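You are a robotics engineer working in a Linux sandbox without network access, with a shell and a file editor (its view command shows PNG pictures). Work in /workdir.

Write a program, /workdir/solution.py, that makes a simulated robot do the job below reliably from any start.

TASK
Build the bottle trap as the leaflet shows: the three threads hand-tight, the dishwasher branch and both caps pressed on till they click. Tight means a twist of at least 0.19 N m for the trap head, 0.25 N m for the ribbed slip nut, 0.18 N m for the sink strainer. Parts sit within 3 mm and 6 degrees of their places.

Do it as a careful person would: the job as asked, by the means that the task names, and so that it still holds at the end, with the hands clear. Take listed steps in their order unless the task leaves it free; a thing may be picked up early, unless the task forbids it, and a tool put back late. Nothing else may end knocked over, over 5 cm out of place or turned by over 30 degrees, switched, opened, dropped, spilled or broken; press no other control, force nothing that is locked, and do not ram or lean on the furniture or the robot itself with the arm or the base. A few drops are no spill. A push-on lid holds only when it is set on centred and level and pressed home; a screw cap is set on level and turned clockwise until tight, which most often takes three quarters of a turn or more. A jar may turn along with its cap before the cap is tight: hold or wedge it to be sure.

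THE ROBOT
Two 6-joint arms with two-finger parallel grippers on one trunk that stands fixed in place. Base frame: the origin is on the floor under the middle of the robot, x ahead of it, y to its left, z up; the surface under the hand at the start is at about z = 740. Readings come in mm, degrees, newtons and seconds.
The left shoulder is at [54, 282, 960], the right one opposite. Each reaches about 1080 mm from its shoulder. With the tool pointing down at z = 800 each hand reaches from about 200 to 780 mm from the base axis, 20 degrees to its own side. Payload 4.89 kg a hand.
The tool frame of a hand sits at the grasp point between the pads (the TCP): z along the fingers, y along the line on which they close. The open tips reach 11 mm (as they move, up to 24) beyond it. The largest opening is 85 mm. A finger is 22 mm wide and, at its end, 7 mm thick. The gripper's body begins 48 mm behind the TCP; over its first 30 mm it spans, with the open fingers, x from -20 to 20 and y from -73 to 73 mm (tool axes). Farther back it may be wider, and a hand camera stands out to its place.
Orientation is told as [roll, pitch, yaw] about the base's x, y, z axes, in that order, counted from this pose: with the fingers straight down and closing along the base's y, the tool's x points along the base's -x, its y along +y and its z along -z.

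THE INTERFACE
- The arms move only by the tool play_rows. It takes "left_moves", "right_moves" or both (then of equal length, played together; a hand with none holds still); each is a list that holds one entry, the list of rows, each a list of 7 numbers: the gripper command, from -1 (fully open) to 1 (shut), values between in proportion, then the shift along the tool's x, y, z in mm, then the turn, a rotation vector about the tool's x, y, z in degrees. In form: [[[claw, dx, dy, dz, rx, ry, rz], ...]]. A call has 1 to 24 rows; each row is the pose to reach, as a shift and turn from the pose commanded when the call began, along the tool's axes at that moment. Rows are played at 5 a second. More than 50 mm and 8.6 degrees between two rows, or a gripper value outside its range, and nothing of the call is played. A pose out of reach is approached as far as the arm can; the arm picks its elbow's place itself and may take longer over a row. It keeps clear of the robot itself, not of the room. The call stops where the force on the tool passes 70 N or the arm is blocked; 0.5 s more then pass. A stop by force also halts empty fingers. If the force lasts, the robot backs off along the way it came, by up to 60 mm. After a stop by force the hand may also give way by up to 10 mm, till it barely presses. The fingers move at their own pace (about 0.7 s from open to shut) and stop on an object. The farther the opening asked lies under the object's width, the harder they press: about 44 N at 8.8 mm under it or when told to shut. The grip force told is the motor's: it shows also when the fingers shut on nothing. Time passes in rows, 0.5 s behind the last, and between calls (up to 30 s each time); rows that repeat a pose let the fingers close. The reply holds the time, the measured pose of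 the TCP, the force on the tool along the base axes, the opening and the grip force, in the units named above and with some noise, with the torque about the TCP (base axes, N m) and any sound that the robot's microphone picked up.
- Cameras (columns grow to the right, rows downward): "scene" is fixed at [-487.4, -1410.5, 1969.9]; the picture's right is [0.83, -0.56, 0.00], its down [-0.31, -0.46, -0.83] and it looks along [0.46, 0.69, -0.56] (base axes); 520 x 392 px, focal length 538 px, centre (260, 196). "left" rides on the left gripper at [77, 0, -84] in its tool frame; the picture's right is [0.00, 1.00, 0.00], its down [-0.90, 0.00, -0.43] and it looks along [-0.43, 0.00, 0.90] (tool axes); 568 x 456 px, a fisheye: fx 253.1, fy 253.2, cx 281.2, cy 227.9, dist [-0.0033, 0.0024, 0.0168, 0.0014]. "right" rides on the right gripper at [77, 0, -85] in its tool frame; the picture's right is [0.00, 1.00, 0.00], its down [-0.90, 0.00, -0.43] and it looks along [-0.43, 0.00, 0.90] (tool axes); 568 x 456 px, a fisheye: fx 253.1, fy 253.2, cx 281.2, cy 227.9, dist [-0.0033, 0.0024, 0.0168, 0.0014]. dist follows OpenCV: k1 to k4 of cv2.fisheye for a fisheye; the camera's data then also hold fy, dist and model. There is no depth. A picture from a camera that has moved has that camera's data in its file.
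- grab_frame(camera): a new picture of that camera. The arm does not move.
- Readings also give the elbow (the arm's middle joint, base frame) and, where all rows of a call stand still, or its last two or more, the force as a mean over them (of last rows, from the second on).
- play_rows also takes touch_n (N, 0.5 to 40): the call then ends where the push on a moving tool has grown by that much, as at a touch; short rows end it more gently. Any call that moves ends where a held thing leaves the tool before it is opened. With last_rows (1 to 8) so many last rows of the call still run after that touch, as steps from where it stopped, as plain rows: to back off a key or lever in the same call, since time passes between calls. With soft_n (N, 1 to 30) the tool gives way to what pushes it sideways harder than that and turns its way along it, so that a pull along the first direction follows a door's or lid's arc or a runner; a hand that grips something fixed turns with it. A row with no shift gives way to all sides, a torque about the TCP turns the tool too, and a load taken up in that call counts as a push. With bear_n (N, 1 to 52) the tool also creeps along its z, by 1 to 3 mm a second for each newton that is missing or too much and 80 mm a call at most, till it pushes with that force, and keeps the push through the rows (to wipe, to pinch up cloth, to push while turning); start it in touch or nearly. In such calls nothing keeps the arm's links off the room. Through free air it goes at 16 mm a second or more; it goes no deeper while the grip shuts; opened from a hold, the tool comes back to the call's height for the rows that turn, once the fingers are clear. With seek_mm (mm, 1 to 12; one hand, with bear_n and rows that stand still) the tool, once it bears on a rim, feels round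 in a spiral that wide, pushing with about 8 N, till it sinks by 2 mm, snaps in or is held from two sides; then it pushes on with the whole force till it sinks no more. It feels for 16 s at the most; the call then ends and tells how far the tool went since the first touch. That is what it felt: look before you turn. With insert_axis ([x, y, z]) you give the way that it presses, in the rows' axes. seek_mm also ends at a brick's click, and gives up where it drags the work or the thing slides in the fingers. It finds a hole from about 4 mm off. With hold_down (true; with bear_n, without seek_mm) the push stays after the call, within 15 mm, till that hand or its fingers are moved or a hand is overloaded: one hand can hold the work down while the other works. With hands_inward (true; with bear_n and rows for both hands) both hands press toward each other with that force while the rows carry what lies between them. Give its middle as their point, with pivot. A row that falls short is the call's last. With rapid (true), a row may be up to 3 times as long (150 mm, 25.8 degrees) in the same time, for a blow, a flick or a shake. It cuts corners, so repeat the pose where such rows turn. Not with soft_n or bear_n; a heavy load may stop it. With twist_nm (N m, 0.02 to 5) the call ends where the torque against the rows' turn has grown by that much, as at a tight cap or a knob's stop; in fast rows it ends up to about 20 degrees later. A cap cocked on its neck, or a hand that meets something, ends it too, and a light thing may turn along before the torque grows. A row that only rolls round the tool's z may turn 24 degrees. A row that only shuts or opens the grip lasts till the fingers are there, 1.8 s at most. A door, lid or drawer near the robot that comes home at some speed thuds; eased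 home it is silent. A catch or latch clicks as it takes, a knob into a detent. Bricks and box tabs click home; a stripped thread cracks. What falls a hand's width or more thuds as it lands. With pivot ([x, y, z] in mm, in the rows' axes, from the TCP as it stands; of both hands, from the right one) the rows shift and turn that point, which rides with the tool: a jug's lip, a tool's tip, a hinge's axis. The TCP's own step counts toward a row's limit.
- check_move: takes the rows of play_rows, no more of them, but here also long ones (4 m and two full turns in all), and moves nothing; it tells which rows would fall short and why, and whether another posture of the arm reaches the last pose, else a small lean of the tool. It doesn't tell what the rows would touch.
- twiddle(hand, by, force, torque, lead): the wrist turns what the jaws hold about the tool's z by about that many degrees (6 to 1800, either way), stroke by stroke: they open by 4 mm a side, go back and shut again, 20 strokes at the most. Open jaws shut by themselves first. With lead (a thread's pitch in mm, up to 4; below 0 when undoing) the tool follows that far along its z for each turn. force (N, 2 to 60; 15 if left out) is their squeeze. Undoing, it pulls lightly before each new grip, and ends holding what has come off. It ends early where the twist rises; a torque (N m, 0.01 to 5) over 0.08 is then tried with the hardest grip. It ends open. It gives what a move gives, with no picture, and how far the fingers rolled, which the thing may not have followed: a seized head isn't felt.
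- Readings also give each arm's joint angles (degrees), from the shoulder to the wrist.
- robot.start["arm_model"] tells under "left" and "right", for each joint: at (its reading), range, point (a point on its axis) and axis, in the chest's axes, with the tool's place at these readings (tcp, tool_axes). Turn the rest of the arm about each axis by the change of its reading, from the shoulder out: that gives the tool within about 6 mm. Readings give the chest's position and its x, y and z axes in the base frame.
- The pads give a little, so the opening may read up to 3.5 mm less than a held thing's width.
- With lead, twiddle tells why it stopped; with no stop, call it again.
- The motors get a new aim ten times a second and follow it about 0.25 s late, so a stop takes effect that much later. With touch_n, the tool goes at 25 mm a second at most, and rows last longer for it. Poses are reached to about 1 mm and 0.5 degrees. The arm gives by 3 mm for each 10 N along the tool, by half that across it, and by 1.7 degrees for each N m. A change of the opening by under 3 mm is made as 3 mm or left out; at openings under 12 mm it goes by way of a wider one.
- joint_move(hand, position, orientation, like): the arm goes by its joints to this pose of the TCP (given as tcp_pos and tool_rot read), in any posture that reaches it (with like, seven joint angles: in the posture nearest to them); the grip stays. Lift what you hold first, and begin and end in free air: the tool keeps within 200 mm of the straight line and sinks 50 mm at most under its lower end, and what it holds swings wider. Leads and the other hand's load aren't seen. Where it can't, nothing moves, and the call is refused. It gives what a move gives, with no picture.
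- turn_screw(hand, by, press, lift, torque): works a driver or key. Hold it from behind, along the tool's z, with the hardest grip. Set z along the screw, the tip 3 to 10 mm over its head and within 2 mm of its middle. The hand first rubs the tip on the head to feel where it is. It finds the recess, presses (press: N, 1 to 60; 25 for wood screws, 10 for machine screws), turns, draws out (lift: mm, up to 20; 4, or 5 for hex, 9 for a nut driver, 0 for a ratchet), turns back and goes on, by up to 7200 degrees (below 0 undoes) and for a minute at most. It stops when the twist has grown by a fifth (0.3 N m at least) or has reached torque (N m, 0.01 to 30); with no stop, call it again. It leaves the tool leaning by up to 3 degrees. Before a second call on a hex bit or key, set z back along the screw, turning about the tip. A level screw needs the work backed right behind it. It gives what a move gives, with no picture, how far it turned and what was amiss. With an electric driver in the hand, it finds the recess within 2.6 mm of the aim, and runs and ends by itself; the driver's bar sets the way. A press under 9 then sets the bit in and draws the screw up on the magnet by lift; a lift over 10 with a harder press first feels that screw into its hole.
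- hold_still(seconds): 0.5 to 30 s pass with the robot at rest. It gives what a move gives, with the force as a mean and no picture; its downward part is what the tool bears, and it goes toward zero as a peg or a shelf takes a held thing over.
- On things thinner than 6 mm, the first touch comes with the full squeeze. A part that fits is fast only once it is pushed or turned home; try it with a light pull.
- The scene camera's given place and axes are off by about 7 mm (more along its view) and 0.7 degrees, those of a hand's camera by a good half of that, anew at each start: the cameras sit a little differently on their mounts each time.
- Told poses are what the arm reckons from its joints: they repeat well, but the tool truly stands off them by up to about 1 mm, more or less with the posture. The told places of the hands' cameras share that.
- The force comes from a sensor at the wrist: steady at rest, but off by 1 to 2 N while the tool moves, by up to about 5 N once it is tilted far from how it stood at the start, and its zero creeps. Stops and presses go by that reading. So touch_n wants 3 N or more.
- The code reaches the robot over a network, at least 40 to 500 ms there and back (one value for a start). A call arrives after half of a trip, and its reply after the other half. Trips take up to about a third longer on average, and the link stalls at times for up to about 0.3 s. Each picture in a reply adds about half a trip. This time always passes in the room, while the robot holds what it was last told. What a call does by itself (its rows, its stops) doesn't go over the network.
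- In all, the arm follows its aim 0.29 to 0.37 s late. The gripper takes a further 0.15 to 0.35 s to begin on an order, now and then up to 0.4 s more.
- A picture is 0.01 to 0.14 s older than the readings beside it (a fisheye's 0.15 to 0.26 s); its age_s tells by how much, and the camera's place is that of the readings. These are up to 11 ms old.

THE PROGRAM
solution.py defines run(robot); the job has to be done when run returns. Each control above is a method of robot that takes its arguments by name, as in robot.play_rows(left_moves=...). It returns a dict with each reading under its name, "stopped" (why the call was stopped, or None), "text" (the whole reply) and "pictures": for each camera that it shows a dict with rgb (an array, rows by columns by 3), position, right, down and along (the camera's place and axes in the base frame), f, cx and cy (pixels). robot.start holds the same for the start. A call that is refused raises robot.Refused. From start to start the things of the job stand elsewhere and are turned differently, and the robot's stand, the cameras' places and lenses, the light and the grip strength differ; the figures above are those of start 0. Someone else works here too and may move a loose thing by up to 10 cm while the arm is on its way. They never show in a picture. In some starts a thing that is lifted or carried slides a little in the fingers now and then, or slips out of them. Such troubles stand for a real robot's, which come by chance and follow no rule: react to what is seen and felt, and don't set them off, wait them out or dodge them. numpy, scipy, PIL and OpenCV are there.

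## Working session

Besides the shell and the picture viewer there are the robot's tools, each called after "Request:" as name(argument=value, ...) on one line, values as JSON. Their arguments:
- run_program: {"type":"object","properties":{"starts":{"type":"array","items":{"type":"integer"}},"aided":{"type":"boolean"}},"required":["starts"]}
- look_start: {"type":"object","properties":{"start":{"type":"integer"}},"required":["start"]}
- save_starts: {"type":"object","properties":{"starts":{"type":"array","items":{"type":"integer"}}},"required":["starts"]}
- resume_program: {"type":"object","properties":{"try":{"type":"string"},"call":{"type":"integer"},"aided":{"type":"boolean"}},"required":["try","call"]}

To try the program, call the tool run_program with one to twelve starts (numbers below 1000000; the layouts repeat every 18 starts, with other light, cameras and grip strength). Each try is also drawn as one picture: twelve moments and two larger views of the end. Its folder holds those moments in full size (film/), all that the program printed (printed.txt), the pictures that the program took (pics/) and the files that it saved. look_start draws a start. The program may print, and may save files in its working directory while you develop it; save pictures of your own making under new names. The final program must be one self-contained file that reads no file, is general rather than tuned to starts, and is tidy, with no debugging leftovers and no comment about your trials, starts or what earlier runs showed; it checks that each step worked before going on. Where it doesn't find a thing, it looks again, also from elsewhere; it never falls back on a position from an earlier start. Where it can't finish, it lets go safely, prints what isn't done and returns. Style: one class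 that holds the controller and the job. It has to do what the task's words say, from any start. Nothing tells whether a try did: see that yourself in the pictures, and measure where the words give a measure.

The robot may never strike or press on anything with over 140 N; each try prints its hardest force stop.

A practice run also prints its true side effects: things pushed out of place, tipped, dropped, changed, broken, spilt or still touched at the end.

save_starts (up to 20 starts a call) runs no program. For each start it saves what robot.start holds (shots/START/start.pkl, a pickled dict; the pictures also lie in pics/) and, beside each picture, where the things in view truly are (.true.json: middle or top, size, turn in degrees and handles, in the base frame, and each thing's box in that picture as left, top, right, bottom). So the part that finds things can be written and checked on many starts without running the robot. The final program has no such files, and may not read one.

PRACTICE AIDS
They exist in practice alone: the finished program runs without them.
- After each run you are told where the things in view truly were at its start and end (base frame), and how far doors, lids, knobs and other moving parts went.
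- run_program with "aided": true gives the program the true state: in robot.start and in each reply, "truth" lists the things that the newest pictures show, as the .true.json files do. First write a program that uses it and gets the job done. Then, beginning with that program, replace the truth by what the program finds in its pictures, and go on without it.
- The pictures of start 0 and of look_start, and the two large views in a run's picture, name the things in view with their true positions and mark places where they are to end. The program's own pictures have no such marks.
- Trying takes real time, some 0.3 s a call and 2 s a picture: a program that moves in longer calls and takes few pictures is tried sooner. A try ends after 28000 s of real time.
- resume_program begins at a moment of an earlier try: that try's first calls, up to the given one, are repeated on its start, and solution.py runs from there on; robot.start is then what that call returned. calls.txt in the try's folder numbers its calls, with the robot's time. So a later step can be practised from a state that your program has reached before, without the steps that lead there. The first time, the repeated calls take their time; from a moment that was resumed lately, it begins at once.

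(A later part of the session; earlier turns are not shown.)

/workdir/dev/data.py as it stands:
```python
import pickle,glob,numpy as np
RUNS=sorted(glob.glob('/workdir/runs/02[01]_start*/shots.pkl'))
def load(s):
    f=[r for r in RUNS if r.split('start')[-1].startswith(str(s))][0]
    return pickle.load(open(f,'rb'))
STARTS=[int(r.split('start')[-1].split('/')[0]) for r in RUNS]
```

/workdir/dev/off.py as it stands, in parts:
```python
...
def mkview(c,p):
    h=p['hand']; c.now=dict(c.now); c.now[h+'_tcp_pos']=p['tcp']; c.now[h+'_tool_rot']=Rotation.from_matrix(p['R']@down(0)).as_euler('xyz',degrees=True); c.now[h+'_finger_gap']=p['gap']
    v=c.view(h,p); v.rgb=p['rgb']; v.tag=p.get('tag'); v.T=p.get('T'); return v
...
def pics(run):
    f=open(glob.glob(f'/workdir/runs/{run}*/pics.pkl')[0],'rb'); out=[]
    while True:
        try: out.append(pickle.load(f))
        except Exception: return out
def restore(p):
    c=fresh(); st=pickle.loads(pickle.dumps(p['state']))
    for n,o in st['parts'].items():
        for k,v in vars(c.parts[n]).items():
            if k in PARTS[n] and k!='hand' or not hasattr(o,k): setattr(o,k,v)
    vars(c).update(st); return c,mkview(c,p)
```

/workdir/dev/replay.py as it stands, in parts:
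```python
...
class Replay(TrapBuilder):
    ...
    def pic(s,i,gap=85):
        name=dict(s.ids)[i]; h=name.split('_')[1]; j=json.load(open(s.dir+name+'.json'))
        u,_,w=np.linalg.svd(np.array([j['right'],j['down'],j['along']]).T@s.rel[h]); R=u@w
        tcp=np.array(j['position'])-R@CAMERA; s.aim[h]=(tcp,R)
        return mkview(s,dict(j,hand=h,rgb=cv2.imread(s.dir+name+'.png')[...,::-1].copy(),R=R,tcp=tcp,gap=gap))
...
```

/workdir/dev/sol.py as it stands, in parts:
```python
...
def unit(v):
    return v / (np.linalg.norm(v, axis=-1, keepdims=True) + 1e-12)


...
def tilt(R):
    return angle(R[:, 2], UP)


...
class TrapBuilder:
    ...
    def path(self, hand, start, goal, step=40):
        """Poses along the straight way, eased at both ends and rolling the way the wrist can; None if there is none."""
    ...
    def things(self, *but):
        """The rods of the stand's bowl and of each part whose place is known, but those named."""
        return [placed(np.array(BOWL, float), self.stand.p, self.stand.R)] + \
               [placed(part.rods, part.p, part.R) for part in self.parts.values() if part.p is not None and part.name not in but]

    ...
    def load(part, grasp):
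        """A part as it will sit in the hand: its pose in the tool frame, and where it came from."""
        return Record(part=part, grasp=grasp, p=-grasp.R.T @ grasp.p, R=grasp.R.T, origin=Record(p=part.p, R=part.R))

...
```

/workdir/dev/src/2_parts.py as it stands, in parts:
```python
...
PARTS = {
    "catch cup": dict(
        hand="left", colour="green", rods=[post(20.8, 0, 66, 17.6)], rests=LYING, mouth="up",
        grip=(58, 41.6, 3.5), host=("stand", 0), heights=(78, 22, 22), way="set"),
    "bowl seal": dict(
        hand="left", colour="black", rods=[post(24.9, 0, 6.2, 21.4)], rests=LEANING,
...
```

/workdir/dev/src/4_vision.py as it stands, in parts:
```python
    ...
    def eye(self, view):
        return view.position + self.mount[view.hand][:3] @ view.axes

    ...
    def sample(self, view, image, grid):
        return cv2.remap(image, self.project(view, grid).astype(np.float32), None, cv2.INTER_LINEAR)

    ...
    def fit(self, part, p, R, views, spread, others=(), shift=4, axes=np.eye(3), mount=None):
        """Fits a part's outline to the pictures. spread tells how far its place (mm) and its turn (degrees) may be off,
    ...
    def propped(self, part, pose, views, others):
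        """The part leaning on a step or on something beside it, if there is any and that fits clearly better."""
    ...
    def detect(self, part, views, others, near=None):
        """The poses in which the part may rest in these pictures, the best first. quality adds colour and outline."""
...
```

View /tmp/v.png

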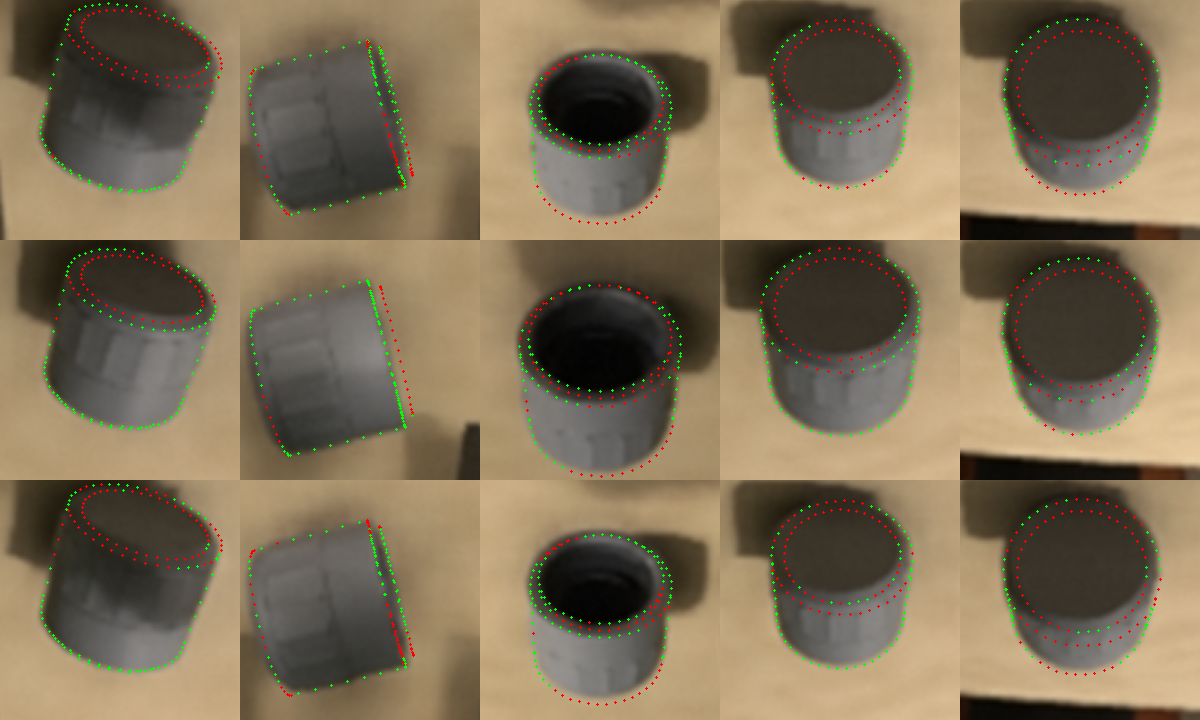

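```bash
cd /workdir && grep -n "def level" -A12 dev/sol.py; grep -n "^def skin" -A10 dev/sol.py; grep -n "mouth=" -B1 dev/src/2_parts.py | cut -c1-150; cat > /tmp/groups.py <<'E'
import sys; sys.path.insert(0,'/workdir/dev')
from off import *
import os
G=[]
for d in sorted(glob.glob('/workdir/runs/0[234]*_start*')):
    if not os.path.exists(d+'/pics.pkl') or os.path.basename(d)<'023': continue
    P=pics(os.path.basename(d)); i=0
    while i<len(P)-1:
        if P[i]['where'][-2:]==['look_at','snap'] or P[i]['where'][-1:]==['look_at']:
            if 'locate' in P[i]['where'] and 'look_at' in P[i+1]['where']:
                j=i+2
                while j<len(P) and 'faces_right_way' in P[j]['where']: j+=1
                n=P[i]['tag']; t=P[i+1]['T'].get(n)
                if t and (t['tilt']>6 or PARTS[n].get('mouth') in('up','down')):
                    G.append(dict(run=os.path.basename(d),name=n,views=P[i:j],take=P[j] if j<len(P) and 'take' in P[j]['where'] else None))
                i=j; continue
        i+=1
pickle.dump(G,open('/tmp/groups.pkl','wb')); import collections
print(collections.Counter((g['name'],round(g['views'][1]['T'][g['name']]['tilt']/30)*30) for g in G))
E
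OMP_NUM_THREADS=1 python3 /tmp/groups.py
```

```text
647:    def level(self, points):
648-        """The height of the stand's plate, the board or the table under these points."""
649-        x, y, _ = ((points - self.stand.p) @ self.stand.R).T
650-        return np.where((abs(x - 55) < 255) & (abs(y) < 350), BOARD, TABLE) + 12 * ((abs(x) < 55) & (abs(y) < 70))
651-
652-    def on_peg(self, part, p):
653-        """Whether a part at this place is a ring on one of the pegs."""
654-        return part.ring and distance(at_height(p, BOARD + 4)[None], self.pegs())[0] < -2
655-
656-    def pegs(self):
657-        return placed(np.array(PEGS, float), self.stand.p, self.stand.R)
658-
659-    def things(self, *but):
108:def skin(rods):
109-    """Points on the rods' surfaces, about 8 mm apart."""
110-    return np.vstack([np.linspace(ring[:16], ring[16:], 2 + int(np.linalg.norm(ring[0] - ring[16]) / 8)).reshape(-1, 3)
111-                      for ring in rims(rods)])
112-
113-
114-def distance(points, rods):
115-    """From each point to the nearest rod, negative inside."""
116-    span = rods[:, 3:6] - rods[:, :3]
117-    offset = points[:, None] - rods[:, :3] - span / 2
118-    along = (offset * unit(span)).sum(2)
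31-    "catch cup": dict(
32:        hand="left", colour="green", rods=[post(20.8, 0, 66, 17.6)], rests=LYING, mouth="up",
--
45-    "vent cap": dict(
46:        hand="left", colour="grey", rods=[post(15.3, 0, 23.9, 12.6), post(13.4, 23.9, 26)], rests=LYING + UPTURNED, mouth="down",
--
48-    "dip tube": dict(
49:        hand="right", colour="pale", rods=[post(16, 0, 165, 13)], rests=LYING, mouth="both",
--
62-    "spigot cap": dict(
63:        hand="right", colour="dark", rods=[post(11.9, 0, 18.3, 9.3), post(11.3, 18.3, 20)], rests=LYING + UPTURNED, mouth="down",
Counter({('catch cup', 0): 44, ('spigot cap', 0): 40, ('trap head', 90): 35, ('vent cap', 0): 33, ('dip tube', 180): 23, ('dip tube', 90): 9, ('vent cap', 30): 8, ('dishwasher branch', 90): 8, ('vent cap', 90): 7, ('spigot cap', 90): 6, ('vent cap', 180): 3, ('bowl seal', 150): 2, ('trap head', 120): 2, ('spigot cap', 180): 2, ('bowl seal', 180): 2, ('catch cup', 90): 1, ('dishwasher branch', 0): 1})
```

```bash
cd /workdir && cat > /tmp/mouth.py <<'E'
import sys; sys.path.insert(0,'/workdir/dev')
from replay import *
cases=[]
def add(c,part,views,label,near):
    others=c.things(part.name); found=c.detect(part,views[:2],others,near=near)
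    if not found or found[0].quality<.95: return
    pose=c.propped(part,c.fit(part,found[0].p,found[0].R,views[:2],[5,5,3,2,2,5],others,shift=2),views[:2],others)
    ends=[(pose.p,-pose.R[:,2]),(pose.p+pose.R[:,2]*part.rods[:,5].max(),pose.R[:,2])]
    g=np.dstack(np.broadcast_arrays(np.arange(-24,24.1,.5)[:,None],np.arange(-24,24.1,.5),0))
    cases.append(dict(label=label,name=part.name,tilt=tilt(pose.R),ends=[[(n@unit(c.eye(v)-e),c.sample(v,v.hues[...,0].copy(),g@pose.R.T+e)) for v in views if n@unit(c.eye(v)-e)>.6] for e,n in ends]))
c=Replay('044_start290'); b=c.parts['vent cap']
for ids in ((351,354),(423,426),(615,619)): add(c,b,[c.pic(i) for i in ids],('290',0),np.array([590,131,765.]))
for ids in ((372,377,380,384),(322,325,329,333)): add(c,b,[c.pic(i) for i in ids],('290',90),np.array([585,140,765.]))
c=Replay('044_start293'); b=c.parts['spigot cap']
for ids in ((633,636),(655,658)): add(c,b,[c.pic(i) for i in ids],('293',180),np.array([419,-315,762.]))
for g in pickle.load(open('/tmp/groups.pkl','rb')):
    if PARTS[g['name']].get('mouth') not in('up','down'): continue
    c,_=restore(g['views'][1]); t=g['views'][1]['T'][g['name']]
    add(c,c.parts[g['name']],[mkview(c,p) for p in g['views']],(g['run'][-3:],t['tilt']),np.array(t['centre']))
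pickle.dump(cases,open('/tmp/mouth.pkl','wb')); print(len(cases))
E
time OMP_NUM_THREADS=1 timeout 570 python3 /tmp/mouth.py
```

```text
151
real	1m55.079s
user	1m52.244s
sys	0m2.243s
```

```bash
cd /workdir/dev/src; wc -l *.py; cat 6_find.py
```

```text
  189 1_model.py
   92 2_parts.py
  142 3_motion.py
  221 4_vision.py
  106 5_room.py
  165 6_find.py
  271 7_grasp.py
  204 8_mount.py
  235 9_job.py
 1625 total
    # ---------------------------------------------------------------- finding things

    def plate_places(self, view):
        """Where this picture shows something like the stand's grey plate with the blue collar, the likeliest first."""
        grid = np.dstack(np.broadcast_arrays(np.arange(380, 1000, 4.0)[:, None], np.arange(-400, 500, 4.0), BOARD + 12))
        grey, blue = (self.sample(view, self.likeness(Record(colour=c), view) * view.free, grid) for c in ("pale", "blue"))
        body = np.pad(np.ones((27, 35), np.float32), 4)
        score = cv2.filter2D(np.maximum(grey, blue), -1, body / body.sum() - (1 - body) / (1 - body).sum())
        score += 0.3 * cv2.dilate(blue, np.ones((15, 15)))
        peaks = (score == maximum_filter(score, 25)) & (score > 0.6)
        return [at_height(p, BOARD) for p in grid[peaks][np.argsort(-score[peaks])[:2]]]

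    def calibrate(self, hand, place):
        """Looks at the stand from five poses and fits the stand's pose together with the camera's place on the hand."""
        self.go(hand, self.within_reach(hand, at_height(place, 1020)), down(0))
        self.shift(hand, -40 * UP)
        views = []
        for roll in (-120, 120, 0):
            self.roll(hand, roll - self.wrist_roll(hand), 20)
            views.append(self.snap(hand))
        places = [p for view in views for p in self.plate_places(view) if apart(p, place) < 40]
        if len(places) < 2:
            return None
        place = np.mean(places, 0)
        self.wood[hand] = np.median([view.wood for view in views], 0)
        views += self.sweep(hand, place, (110,))
        self.mount[hand] = np.zeros(6)
        for shift in (14, 4):
            pose = self.fit(self.stand, place, np.eye(3), views, [9, 9, 0.3, 0.01, 0.01, 3], shift=shift, mount=hand)
            place = pose.p
        if pose.support < 0.4:
            return None
        self.stand.p, self.stand.R = pose.p, pose.R
        return views

    def within_reach(self, hand, p, R=down(0)):
        """The nearest place to p, toward the arm's foot, that the hand reaches when it is turned so."""
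        while not self.reachable(hand, (p + 15 * UP, R)) and apart(p, self.arms[hand].base) > 450:
            p = p + 10 * unit(at_height(self.arms[hand].base - p, 0))
        return p

    def sweep(self, hand, place, offsets, ahead=-5):
        """Pictures from above, this far to the hand's own side of the stand."""
        views = []
        for offset in offsets:
            p = self.within_reach(hand, at_height(place + [ahead, SIDES[hand] * offset, 0], 1010))
            if self.stand.p is None:
                self.go(hand, p, down(0))
            else:
                self.travel(hand, p, down(0))
            views.append(self.snap(hand))
        return views

    def find_stand(self, hand):
        for x, y in ((620, 60), (680, -60), (560, 200), (520, -40)):
            self.go(hand, self.within_reach(hand, np.array([x, y, 1050.0])), down(0))
            for place in self.plate_places(self.snap(hand)):
                views = self.calibrate(hand, place)
                if views:
                    return views
        raise RuntimeError("the stand is not to be seen")

    def survey(self):
        """Finds the stand, corrects both cameras and notes where the parts lie."""
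        views = []
        for hand in SIDES:
            self.go(hand, np.array([430, 430 * SIDES[hand], 1080.0]), down(0))
        for hand in ("right", "left"):
            views += self.find_stand(hand)[2:] + self.sweep(hand, self.stand.p, (270, 420))
            self.park(hand)
        self.spot(views)

    def spot(self, views):
        """Looks in these pictures for every loose part whose place is not known."""
        for part in (self.parts[name] for name in SEARCH_ORDER):
            found = self.detect(part, views, self.things()) if part.p is None else []
            if found and found[0].quality > 0.95 and found[0].score > 0.15:
                part.p, part.R = found[0].p, found[0].R

    def search(self, attempt):
        """Surveys the table anew for missing parts, from other places at each attempt."""
        ahead, nudge = ((-40, 0), (20, 70), (-90, 35))[attempt % 3]
        views = []
        for hand in SIDES:
            self.park(OTHER[hand])
            views += self.sweep(hand, self.stand.p, np.array([70, 230, 390]) + nudge, ahead)
        self.spot(views)

    def locate(self, part):
        """Measures a loose part's pose from close by, with a hand that can take it there: if possible the one that is to
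        fit it. Looks for it again if it is not where it was."""
        for attempt in range(6):
            if part.p is None:
                self.search(attempt)
                continue
            part.hand = part.fitter if self.serves(part.fitter, part, part.p) else OTHER[part.fitter]
            self.park(OTHER[part.hand])
            centre = part.p + part.R @ middle(part.rods)
            views = self.look_at(part.hand, centre, near=150 + int(0.4 * abs(part.rods[:, :6]).max()))
            self.review(views, centre, part.name)
            found = self.detect(part, views, self.things(part.name), near=centre)
            if not found or found[0].quality < 0.95 or found[0].score < 0.15:
                part.p = None
                continue
            part.p, part.R = found[0].p, found[0].R
            if apart(part.p + part.R @ middle(part.rods), centre) < 25:
                self.settle(part, views)
                return views
        raise LookupError(f"the {part.name} is not to be found")

    def review(self, views, centre, but):
        """Checks that the loose parts round a place are still where they were."""
        for part in self.parts.values():
            if part.p is None or part.on or part.name == but or apart(part.p, centre) > 220:
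                continue
            others = self.things(part.name)
            if self.fit(part, part.p, part.R, views, [2, 2, 1, 2, 2, 2], others, shift=2).support < 0.35:
                found = self.detect(part, views, others, near=part.p)
                if found and found[0].quality > 1.2:
                    part.p, part.R = found[0].p, found[0].R

    def settle(self, part, views):
        """Refines a part's pose: whether it stands level or leans on something, and which way round it is."""
        others, mid = self.things(part.name), middle(part.rods)
        best = self.propped(part, self.fit(part, part.p, part.R, views, [5, 5, 3, 2, 2, 5], others, shift=2), views, others)
        part.p, part.R = best.p, best.R
        if part.mouth and not self.faces_right_way(part, views):
            pose = self.fit(part, *self.end_over_end(part, part), views, [3, 3, 3, 4, 4, 4], others, shift=2)
            part.p, part.R = pose.p, pose.R
        if not 6 < tilt(part.R) < 174:
            R = swing(part.R[:, 2], np.sign(part.R[2, 2]) * UP) @ part.R
            p = part.p + part.R @ mid - R @ mid
            gap = lowest(placed(part.rods, p, R)) - self.level(p) - 8 * self.on_peg(part, p)
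            pose = self.fit(part, p - gap * (abs(gap) < 4.5) * UP, R, views, [3, 3, 0.3, 0.01, 0.01, 3], others, shift=1)
            part.p, part.R = pose.p, pose.R
        part.last = Record(p=part.p, R=part.R)

    @staticmethod
    def end_over_end(part, pose):
        """The pose with the part's ends swapped."""
        return pose.p + pose.R[:, 2] * part.rods[:, 5].max(), pose.R @ turn(AHEAD, 180)

    def faces_right_way(self, part, views):
        """Whether the ends of a part are as its pose says. The closed end of a cup or cap is evenly shaded.
        The tube's ends look alike: its top is taken to point as it did or, once it has fallen, away from where it stood."""
        if part.mouth == "both":
            last = part.last or self.stand
            away = unit(at_height(part.p + part.R @ middle(part.rods) - last.p, 0))
            return part.R[:, 2] @ (last.R[:, 2] + 0.3 * last.R[2, 2] * away) > 0
        ends = [(part.p, -part.R[:, 2]), (part.p + part.R[:, 2] * part.rods[:, 5].max(), part.R[:, 2])]
        rough = []
        for end, normal in ends:
            pose = abs(normal[2]) < 0.5 and self.outlook(part.hand, end, bearing(-normal), 40, 150)
            if pose and self.route(part.hand, *pose):
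                self.travel(part.hand, *pose)
                views.append(self.snap(part.hand))
            disc = np.array([[r * heading(w) for w in range(0, 360, 15)] for r in np.linspace(2, part.rods[0, 7] + 0.5, 8)])
            plane, spreads = np.c_[np.ones(disc.size // 3), disc.reshape(-1, 3)[:, :2]], []
            for view in views:
                if normal @ unit(self.eye(view) - end) > 0.6:
                    shade = self.sample(view, view.hues[..., 0].copy(), disc @ part.R.T + end).ravel()
                    spreads.append((shade - plane @ np.linalg.lstsq(plane, shade, rcond=None)[0]).std())
            rough.append(min(spreads, default=0.1))
        return (rough[0] > rough[1]) == (part.mouth == "down")
```

```bash
cd /workdir/dev/src; cat 7_grasp.py
```

```text
    # ---------------------------------------------------------------- taking and putting down

    def serves(self, hand, part, place):
        """Whether a hand can look at a part at this place, take it and lift it clear."""
        return self.reachable(hand, (at_height(place, 960 + 0.6 * part.rods[:, 5].max()), down(0)))

    def grasp_room(self, part, grasp, p, R, floor=6):
        """The room round the open hand, on its way in to this grasp of a part at this pose."""
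        q, Q = p + R @ grasp.p, R @ grasp.R
        points = hand_points(grasp.opening) @ Q.T + q
        if not self.reachable(part.hand, (q, Q), (q - 60 * Q[:, 2], Q)):
            return -1
        return min(self.clearance(points - back * Q[:, 2], part.name, floor=floor) for back in (0, 22, 45))

    @staticmethod
    def encloses(part, grasp):
        """Whether the open hand gets round the part, and only its pads touch it as they shut."""
        return all(distance(hand_points(gap) @ grasp.R.T + grasp.p - back * grasp.R[:, 2], part.rods).min() > spare
                   for gap, back, spare in ((grasp.width, 0, -0.6), (grasp.opening, 0, 3), (grasp.opening, 20, 3)))

    @staticmethod
    def axial_grasp(part):
        return Record(p=(part.grip[0] + tip(part.grip[1])) * UP, R=down(0))

    def top_grasp(self, part, room=3):
        """The best grasp along the part's axis with so much room, as a tool pose in the part's frame; None if there is none."""
        tips, width, squeeze = part.grip
        tips = tips if self.on_peg(part, part.p) and tilt(part.R) < 6 else max(tips, 1.5)
        present, grasps = bearing(-self.aim[part.hand][1][:, 0]), []
        for yaw in range(0, 360, 15):
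            for spare in (14, 8):
                grasp = Record(p=(tips + tip(width)) * UP, R=down(yaw), width=width, squeeze=squeeze, opening=width + spare)
                grasp.room = min(self.grasp_room(part, grasp, part.p, part.R), 20)
                if grasp.room < room or distance(hand_points(grasp.opening) @ grasp.R.T + grasp.p, part.rods).min() < 2:
                    continue
                grasp.merit = min(grasp.room, 12) + 0.2 * grasp.room + 0.4 * spare
                if part.aim is None:
                    grasp.merit -= 0.01 * abs(wrap(bearing(part.R @ heading(yaw)) - present))
                else:       # with its side pipe away from the camera, the part does not hide its seat
                    grasp.merit += 4 * heading(yaw)[0] - 30 * (not self.mount_poses(part.fitter, part, self.load(part, grasp)))
                grasps.append(grasp)
        return next((grasp for grasp in sorted(grasps, key=lambda g: -g.merit)
                     if self.route(part.hand, *self.approach(part, grasp))), None)

    def side_grasps(self, part):
        """Grasps across the part's axis with level jaws, the best for each slant of the tool to that axis."""
        heights = np.arange(0.5, part.rods[:, 5].max())
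        main = part.rods[~part.rods[:, [0, 1, 3, 4]].any(1)]
        radius = np.where((heights[:, None] > main[:, 2]) & (heights[:, None] < main[:, 5]), main[:, 6], 0).max(1)
        level = np.cross(part.R[:, 2], UP)
        for across in (level, -level) if np.linalg.norm(level) > 0.1 else map(heading, range(0, 360, 45)):
            frame = turn(UP, bearing(across @ part.R) - 90)
            for slant in range(-150, 151, 10):
                R, found = frame @ down(0, slant), []
                for station in heights[-1] - np.array([0, 3, 7, 12, 18, 40]) if (part.R @ R)[2, 2] < -0.4 else ():
                    for depth in (2, 5, 9, 14):
                        x, _, z = ((heights - station)[:, None] * R[2]).T
                        under = radius * (abs(x) < 11) * (z < depth - 1) * (z > depth - 34)
                        width, line = 2 * under.max(), (under > under.max() - 0.5).sum()
                        if width == 0 or line < 8:
                            continue
                        grasp = Record(p=station * UP + (depth - tip(width)) * R[:, 2], R=R, width=width, opening=width + 12,
                                       squeeze=min(part.grip[2] + 1, 10))
                        if self.encloses(part, grasp):
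                            grasp.room = self.grasp_room(part, grasp, part.p, part.R)
                            grasp.merit = min(grasp.room, 12) + 0.4 * min(line, 20) + 0.3 * depth - 0.1 * abs(abs(slant) - 50)
                            found += [grasp] * bool(grasp.room > 6)
                yield from sorted(found, key=lambda g: -g.merit)[:2]

    def loose_grasps(self, part):
        """Grasps with level jaws by which a part can be carried off as it lies: across one of its rods, or by its ends."""
        length, holds = part.rods[:, 5].max(), []
        if length < 70 and abs(part.R[2, 2]) < 0.2:
            holds += [(part.p + part.R[:, 2] * length / 2, bearing(part.R[:, 2]) + yaw, length) for yaw in (90, 270)]
        for rod in placed(part.rods, part.p, part.R):
            axis = rod[3:6] - rod[:3]
            yaws = range(0, 360, 30) if abs(unit(axis)[2]) > 0.8 else (bearing(axis), bearing(-axis))
            if axis @ axis > 60:
                holds += [(rod[:3] + share * axis, yaw, 2 * rod[6]) for share in (0.15, 0.5, 0.85) for yaw in yaws]
        for (point, yaw, width), lean, dip in product(holds, range(-60, 61, 20), (4.5, 9)):
            R = down(yaw, lean)
            p = point - dip * UP - R @ [-11 * np.sign(R[2, 0].round(2)), 0, tip(width)]
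            grasp = Record(p=(p - part.p) @ part.R, R=part.R.T @ R, width=width, opening=width + 10, squeeze=part.grip[2])
            if self.encloses(part, grasp):
                grasp.room = self.grasp_room(part, grasp, part.p, part.R, floor=3.5)
                off_centre = np.linalg.norm(point - part.p - part.R @ middle(part.rods))
                grasp.merit = min(grasp.room, 8) + 0.6 * dip + 0.1 * width - 0.1 * off_centre - 0.05 * abs(lean)
                if grasp.room > 4:
                    yield grasp

    @staticmethod
    def load(part, grasp):
        """A part as it will sit in the hand: its pose in the tool frame, and where it came from."""
        return Record(part=part, grasp=grasp, p=-grasp.R.T @ grasp.p, R=grasp.R.T, origin=Record(p=part.p, R=part.R))

    @staticmethod
    def approach(part, grasp, back=45):
        return part.p + part.R @ (grasp.p - back * grasp.R[:, 2]), part.R @ grasp.R

    def free_spots(self, part, near):
        """Places on the board, clear of the trap, with room to spare and near this point: the best few."""
        spots = [self.stand.p + self.stand.R @ [x, y, 0] for x in range(-165, 70, 15) for y in range(-315, 316, 15)
                 if np.hypot(x, y) > 150 and not (abs(x) < 90 and -190 < y < 0)]
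        spots = [spot for spot in spots if all(self.serves(hand, part, spot) for hand in {part.hand, part.fitter})]
        rods = np.vstack([*self.things(part.name), self.pegs()])
        room = np.minimum(distance(np.array(spots) + 10 * UP, rods), self.stand.p[0] + 105 - np.array(spots)[:, 0])
        best = []
        for i in np.argsort(0.08 * apart(np.array(spots), near) - np.minimum(room, 95)):
            if len(best) < 5 and all(apart(spots[i], other) > 50 for other in best):
                best.append(spots[i])
        return best

    def resting_place(self, load, start, attitude=np.eye(3)):
        """Where and how turned to put down a load that is carried from start, leaning as in this attitude; None if nowhere.
        A part that is laid on its side is best taken again if its top points to the robot."""
        part, places = load.part, []
        grasp, outside = Record(p=-load.R.T @ load.p, R=load.R.T, opening=load.grasp.opening), skin(part.rods)
        for rank, spot in enumerate(self.free_spots(part, load.origin.p)):
            for yaw in range(0, 360, 30):
                R = turn(UP, yaw) @ attitude
                points = outside @ R.T
                p = spot - at_height(R @ middle(part.rods[:1]), points[:, 2].min())
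                room = min(self.grasp_room(part, grasp, p, R), 14)
                around = room > 6 and self.clearance((points + p)[points[:, 2] + p[2] > BOARD + 6], part.name, floor=99)
                if around > 12:
                    merit = room - 2 * rank + min(around, 40) / 4 - 5 * (tilt(R) > 45) * (1 + R[0, 2])
                    places.append(Record(p=p, R=R, merit=merit - 0.01 * np.linalg.norm(rotvec(start[1].T @ R @ grasp.R))))
            if len(places) > 5 and max(place.merit for place in places) > 20 - 2 * rank:
                break
        return next((place for place in sorted(places, key=lambda place: -place.merit)[:8]
                     if self.route(part.hand, place.p + place.R @ grasp.p + 40 * UP, place.R @ grasp.R, start, load)), None)

    def take(self, part, grasp, views):
        """Looks once more from just above the part, then goes down by touch and grips it."""
        hand = part.hand
        self.gap[hand] = min(grasp.opening, 85)
        self.travel(hand, *self.approach(part, grasp))
        view, others, give = self.snap(hand), self.things(part.name), 1 if tilt(part.R) > 1 else 0.01
        check = self.fit(part, part.p, part.R, [view], [6, 6, 0.1, give, give, 3], others, shift=5)
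        if check.support < 0.3 or apart(self.approach(check, grasp, 0)[0], self.approach(part, grasp, 0)[0]) > 3.5:
            raise RuntimeError("it is no longer where it was")
        self.review([view], part.p, part.name)
        if self.grasp_room(part, grasp, part.p, part.R) < 2:
            raise RuntimeError("something has come in the way")
        pose = self.fit(part, part.p, part.R, views + [view], [3, 3, 0.1, give, give, 2], others, shift=1)
        part.p, part.R = pose.p, pose.R
        self.go(hand, *self.approach(part, grasp, 25))
        if self.go(hand, *self.approach(part, grasp, 0), step=5, touch_n=5):
            raise RuntimeError("the fingers met something on the way to it")
        self.close_on(part, grasp)
        self.held[hand], part.p = self.load(part, grasp), None

    def pick(self, part, grasp, views):
        self.take(part, grasp, views)
        self.shift(part.hand, 14 * UP, step=4)
        if not self.gripping(part.hand):
            raise RuntimeError("it did not come up with the hand")
        self.shift(part.hand, 30 * UP, step=15)

    def pinch(self, hand):
        """The grip force, as a mean of several readings."""
        readings = []
        for _ in range(4):
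            self.stay(hand, rows=1)
            readings.append(self.now[hand + "_finger_force"])
            if readings[0] > 1.3:
                break
        return np.mean(readings)

    def gripping(self, hand):
        if self.held[hand].part.way == "soft":
            return self.pinch(hand) > 0.17
        return self.now[hand + "_finger_gap"] > self.gap[hand] + 1.5

    def close_on(self, part, grasp):
        """Shuts the jaws on a part. A rubber ring is pinched just so far that it holds, yet stays round and free of its peg."""
        hand, ask = part.hand, grasp.width - grasp.squeeze
        if part.way != "soft":
            if abs(self.grip(hand, ask) - grasp.width) < 3.5 and self.now[hand + "_finger_force"] > 5:
                return
        for _ in range(16 * (part.way == "soft")):
            self.grip(hand, ask)
            force = self.pinch(hand)
            if 0.22 < force < 0.7:
                return
            ask += 0.33 * ((force > 1.2) - (force < 0.5) * 1)
            self.grip(hand, grasp.width + 5)
        raise RuntimeError("the jaws did not get hold of it")

    def let_go(self, hand, back=45):
        """Opens the jaws a little and draws the hand back along its axis."""
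        held, (p, R) = self.held[hand], self.pose(hand)
        if held:
            held.part.p, held.part.R, self.held[hand] = p + R @ held.p, R @ held.R, None
            held.part.last = Record(p=held.part.p, R=held.part.R)
        self.aim[hand] = p, self.aim[hand][1]
        self.grip(hand, held.grasp.opening if held else self.now[hand + "_finger_gap"] + 10)
        way = [p - d * R[:, 2] for d in range(10, back + 5, 5) if self.joints(hand, p - (d + 10) * R[:, 2], R) is not None]
        if way:
            self.go(hand, way[0], step=5)
            self.go(hand, way[-1], step=20)

    def put_down(self, hand, place):
        """Lowers what the hand holds to a resting place till it touches, and lets go."""
        held = self.held[hand]
        R = place.R @ held.R.T
        p = place.p - R @ held.p
        self.travel(hand, p + 40 * UP, R)
        self.go(hand, p + 8 * UP, step=15, touch_n=5) or self.go(hand, p - 6 * UP, step=1.5, touch_n=3)
        self.let_go(hand)

    def relocate(self, part, views, options):
        """Moves a part to a free spot by the best of these options, each a grasp and the attitude to put it down in.
        Returns whether there was room for any."""
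        plans = []
        for grasp, attitude in sorted(options, key=lambda option: -option[0].merit)[:20]:
            if len(plans) < 3 and self.route(part.hand, *self.approach(part, grasp)):
                p, R = self.approach(part, grasp, 0)
                place = self.resting_place(self.load(part, grasp), (p + 44 * UP, R), attitude)
                plans += [(grasp, place)] * bool(place)
        if plans:
            grasp, place = max(plans, key=lambda plan: plan[0].merit + plan[1].merit)
            self.pick(part, grasp, views)
            self.put_down(part.hand, place)
        return bool(plans)

    def stand_up(self, part, views):
        """Turns a part upright by taking it at a slant and putting it down at another. One that is upside down is first
        laid on its side."""
        grasps, steepest = list(self.side_grasps(part)), min(55 + 0.6 * part.rods[:, 5].max(), 92)
        return any(self.relocate(part, views, [(g, turn(g.R[:, 1], lean * np.sign(np.cross(g.R[:, 2], g.R[:, 1]) @ UP + 1e-9)))
                                               for g in grasps if abs(angle(g.R[:, 2], -UP) - lean) < steepest])
                   for lean in ((90,) if tilt(part.R) > 135 else (0, 10)))

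    def carry_off(self, part, views):
        return self.relocate(part, views, [(grasp, part.R) for grasp in self.loose_grasps(part)])

    def shift_about(self, part, views):
        """Gets a part that can't be taken from above into a better pose or place, with either hand."""
        for way, part.hand in product((self.stand_up, self.carry_off), (part.hand, OTHER[part.hand])):
            self.park(OTHER[part.hand])
            if way(part, views):
                return True
        return False

    def clear_round(self, part):
        """Moves the nearest loose part away from one that can't be taken. Returns whether there is one near."""
        points = skin(placed(part.rods, part.p, part.R))
        gaps = {other.name: distance(points, placed(other.rods, other.p, other.R)).min() for other in self.parts.values()
                if other is not part and other.p is not None and not other.on and not self.on_peg(other, other.p)}
        return any(gaps[name] < 70 and self.persist(self.parts[name], self.move_away, 2) for name in sorted(gaps, key=gaps.get))

    def fetch(self, part, make_room=True):
        """Gets a part into the hand that is to fit it, held along its axis; by way of the other hand if need be."""
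        for _ in range(8):
            views = self.locate(part)
            grasp = tilt(part.R) < 40 and self.top_grasp(part)
            if not grasp:
                if self.shift_about(part, views) or make_room and self.clear_round(part):
                    continue
                raise RuntimeError("there is no room to take it")
            self.pick(part, grasp, views)
            if part.hand == part.fitter:
                return
            self.set_aside(part.hand)
        raise RuntimeError("it does not stay upright")

    def set_aside(self, hand):
        """Puts what the hand holds upright on a free spot of the board, or else back where it was."""
        self.put_down(hand, self.resting_place(self.held[hand], self.aim[hand]) or self.held[hand].origin)
```

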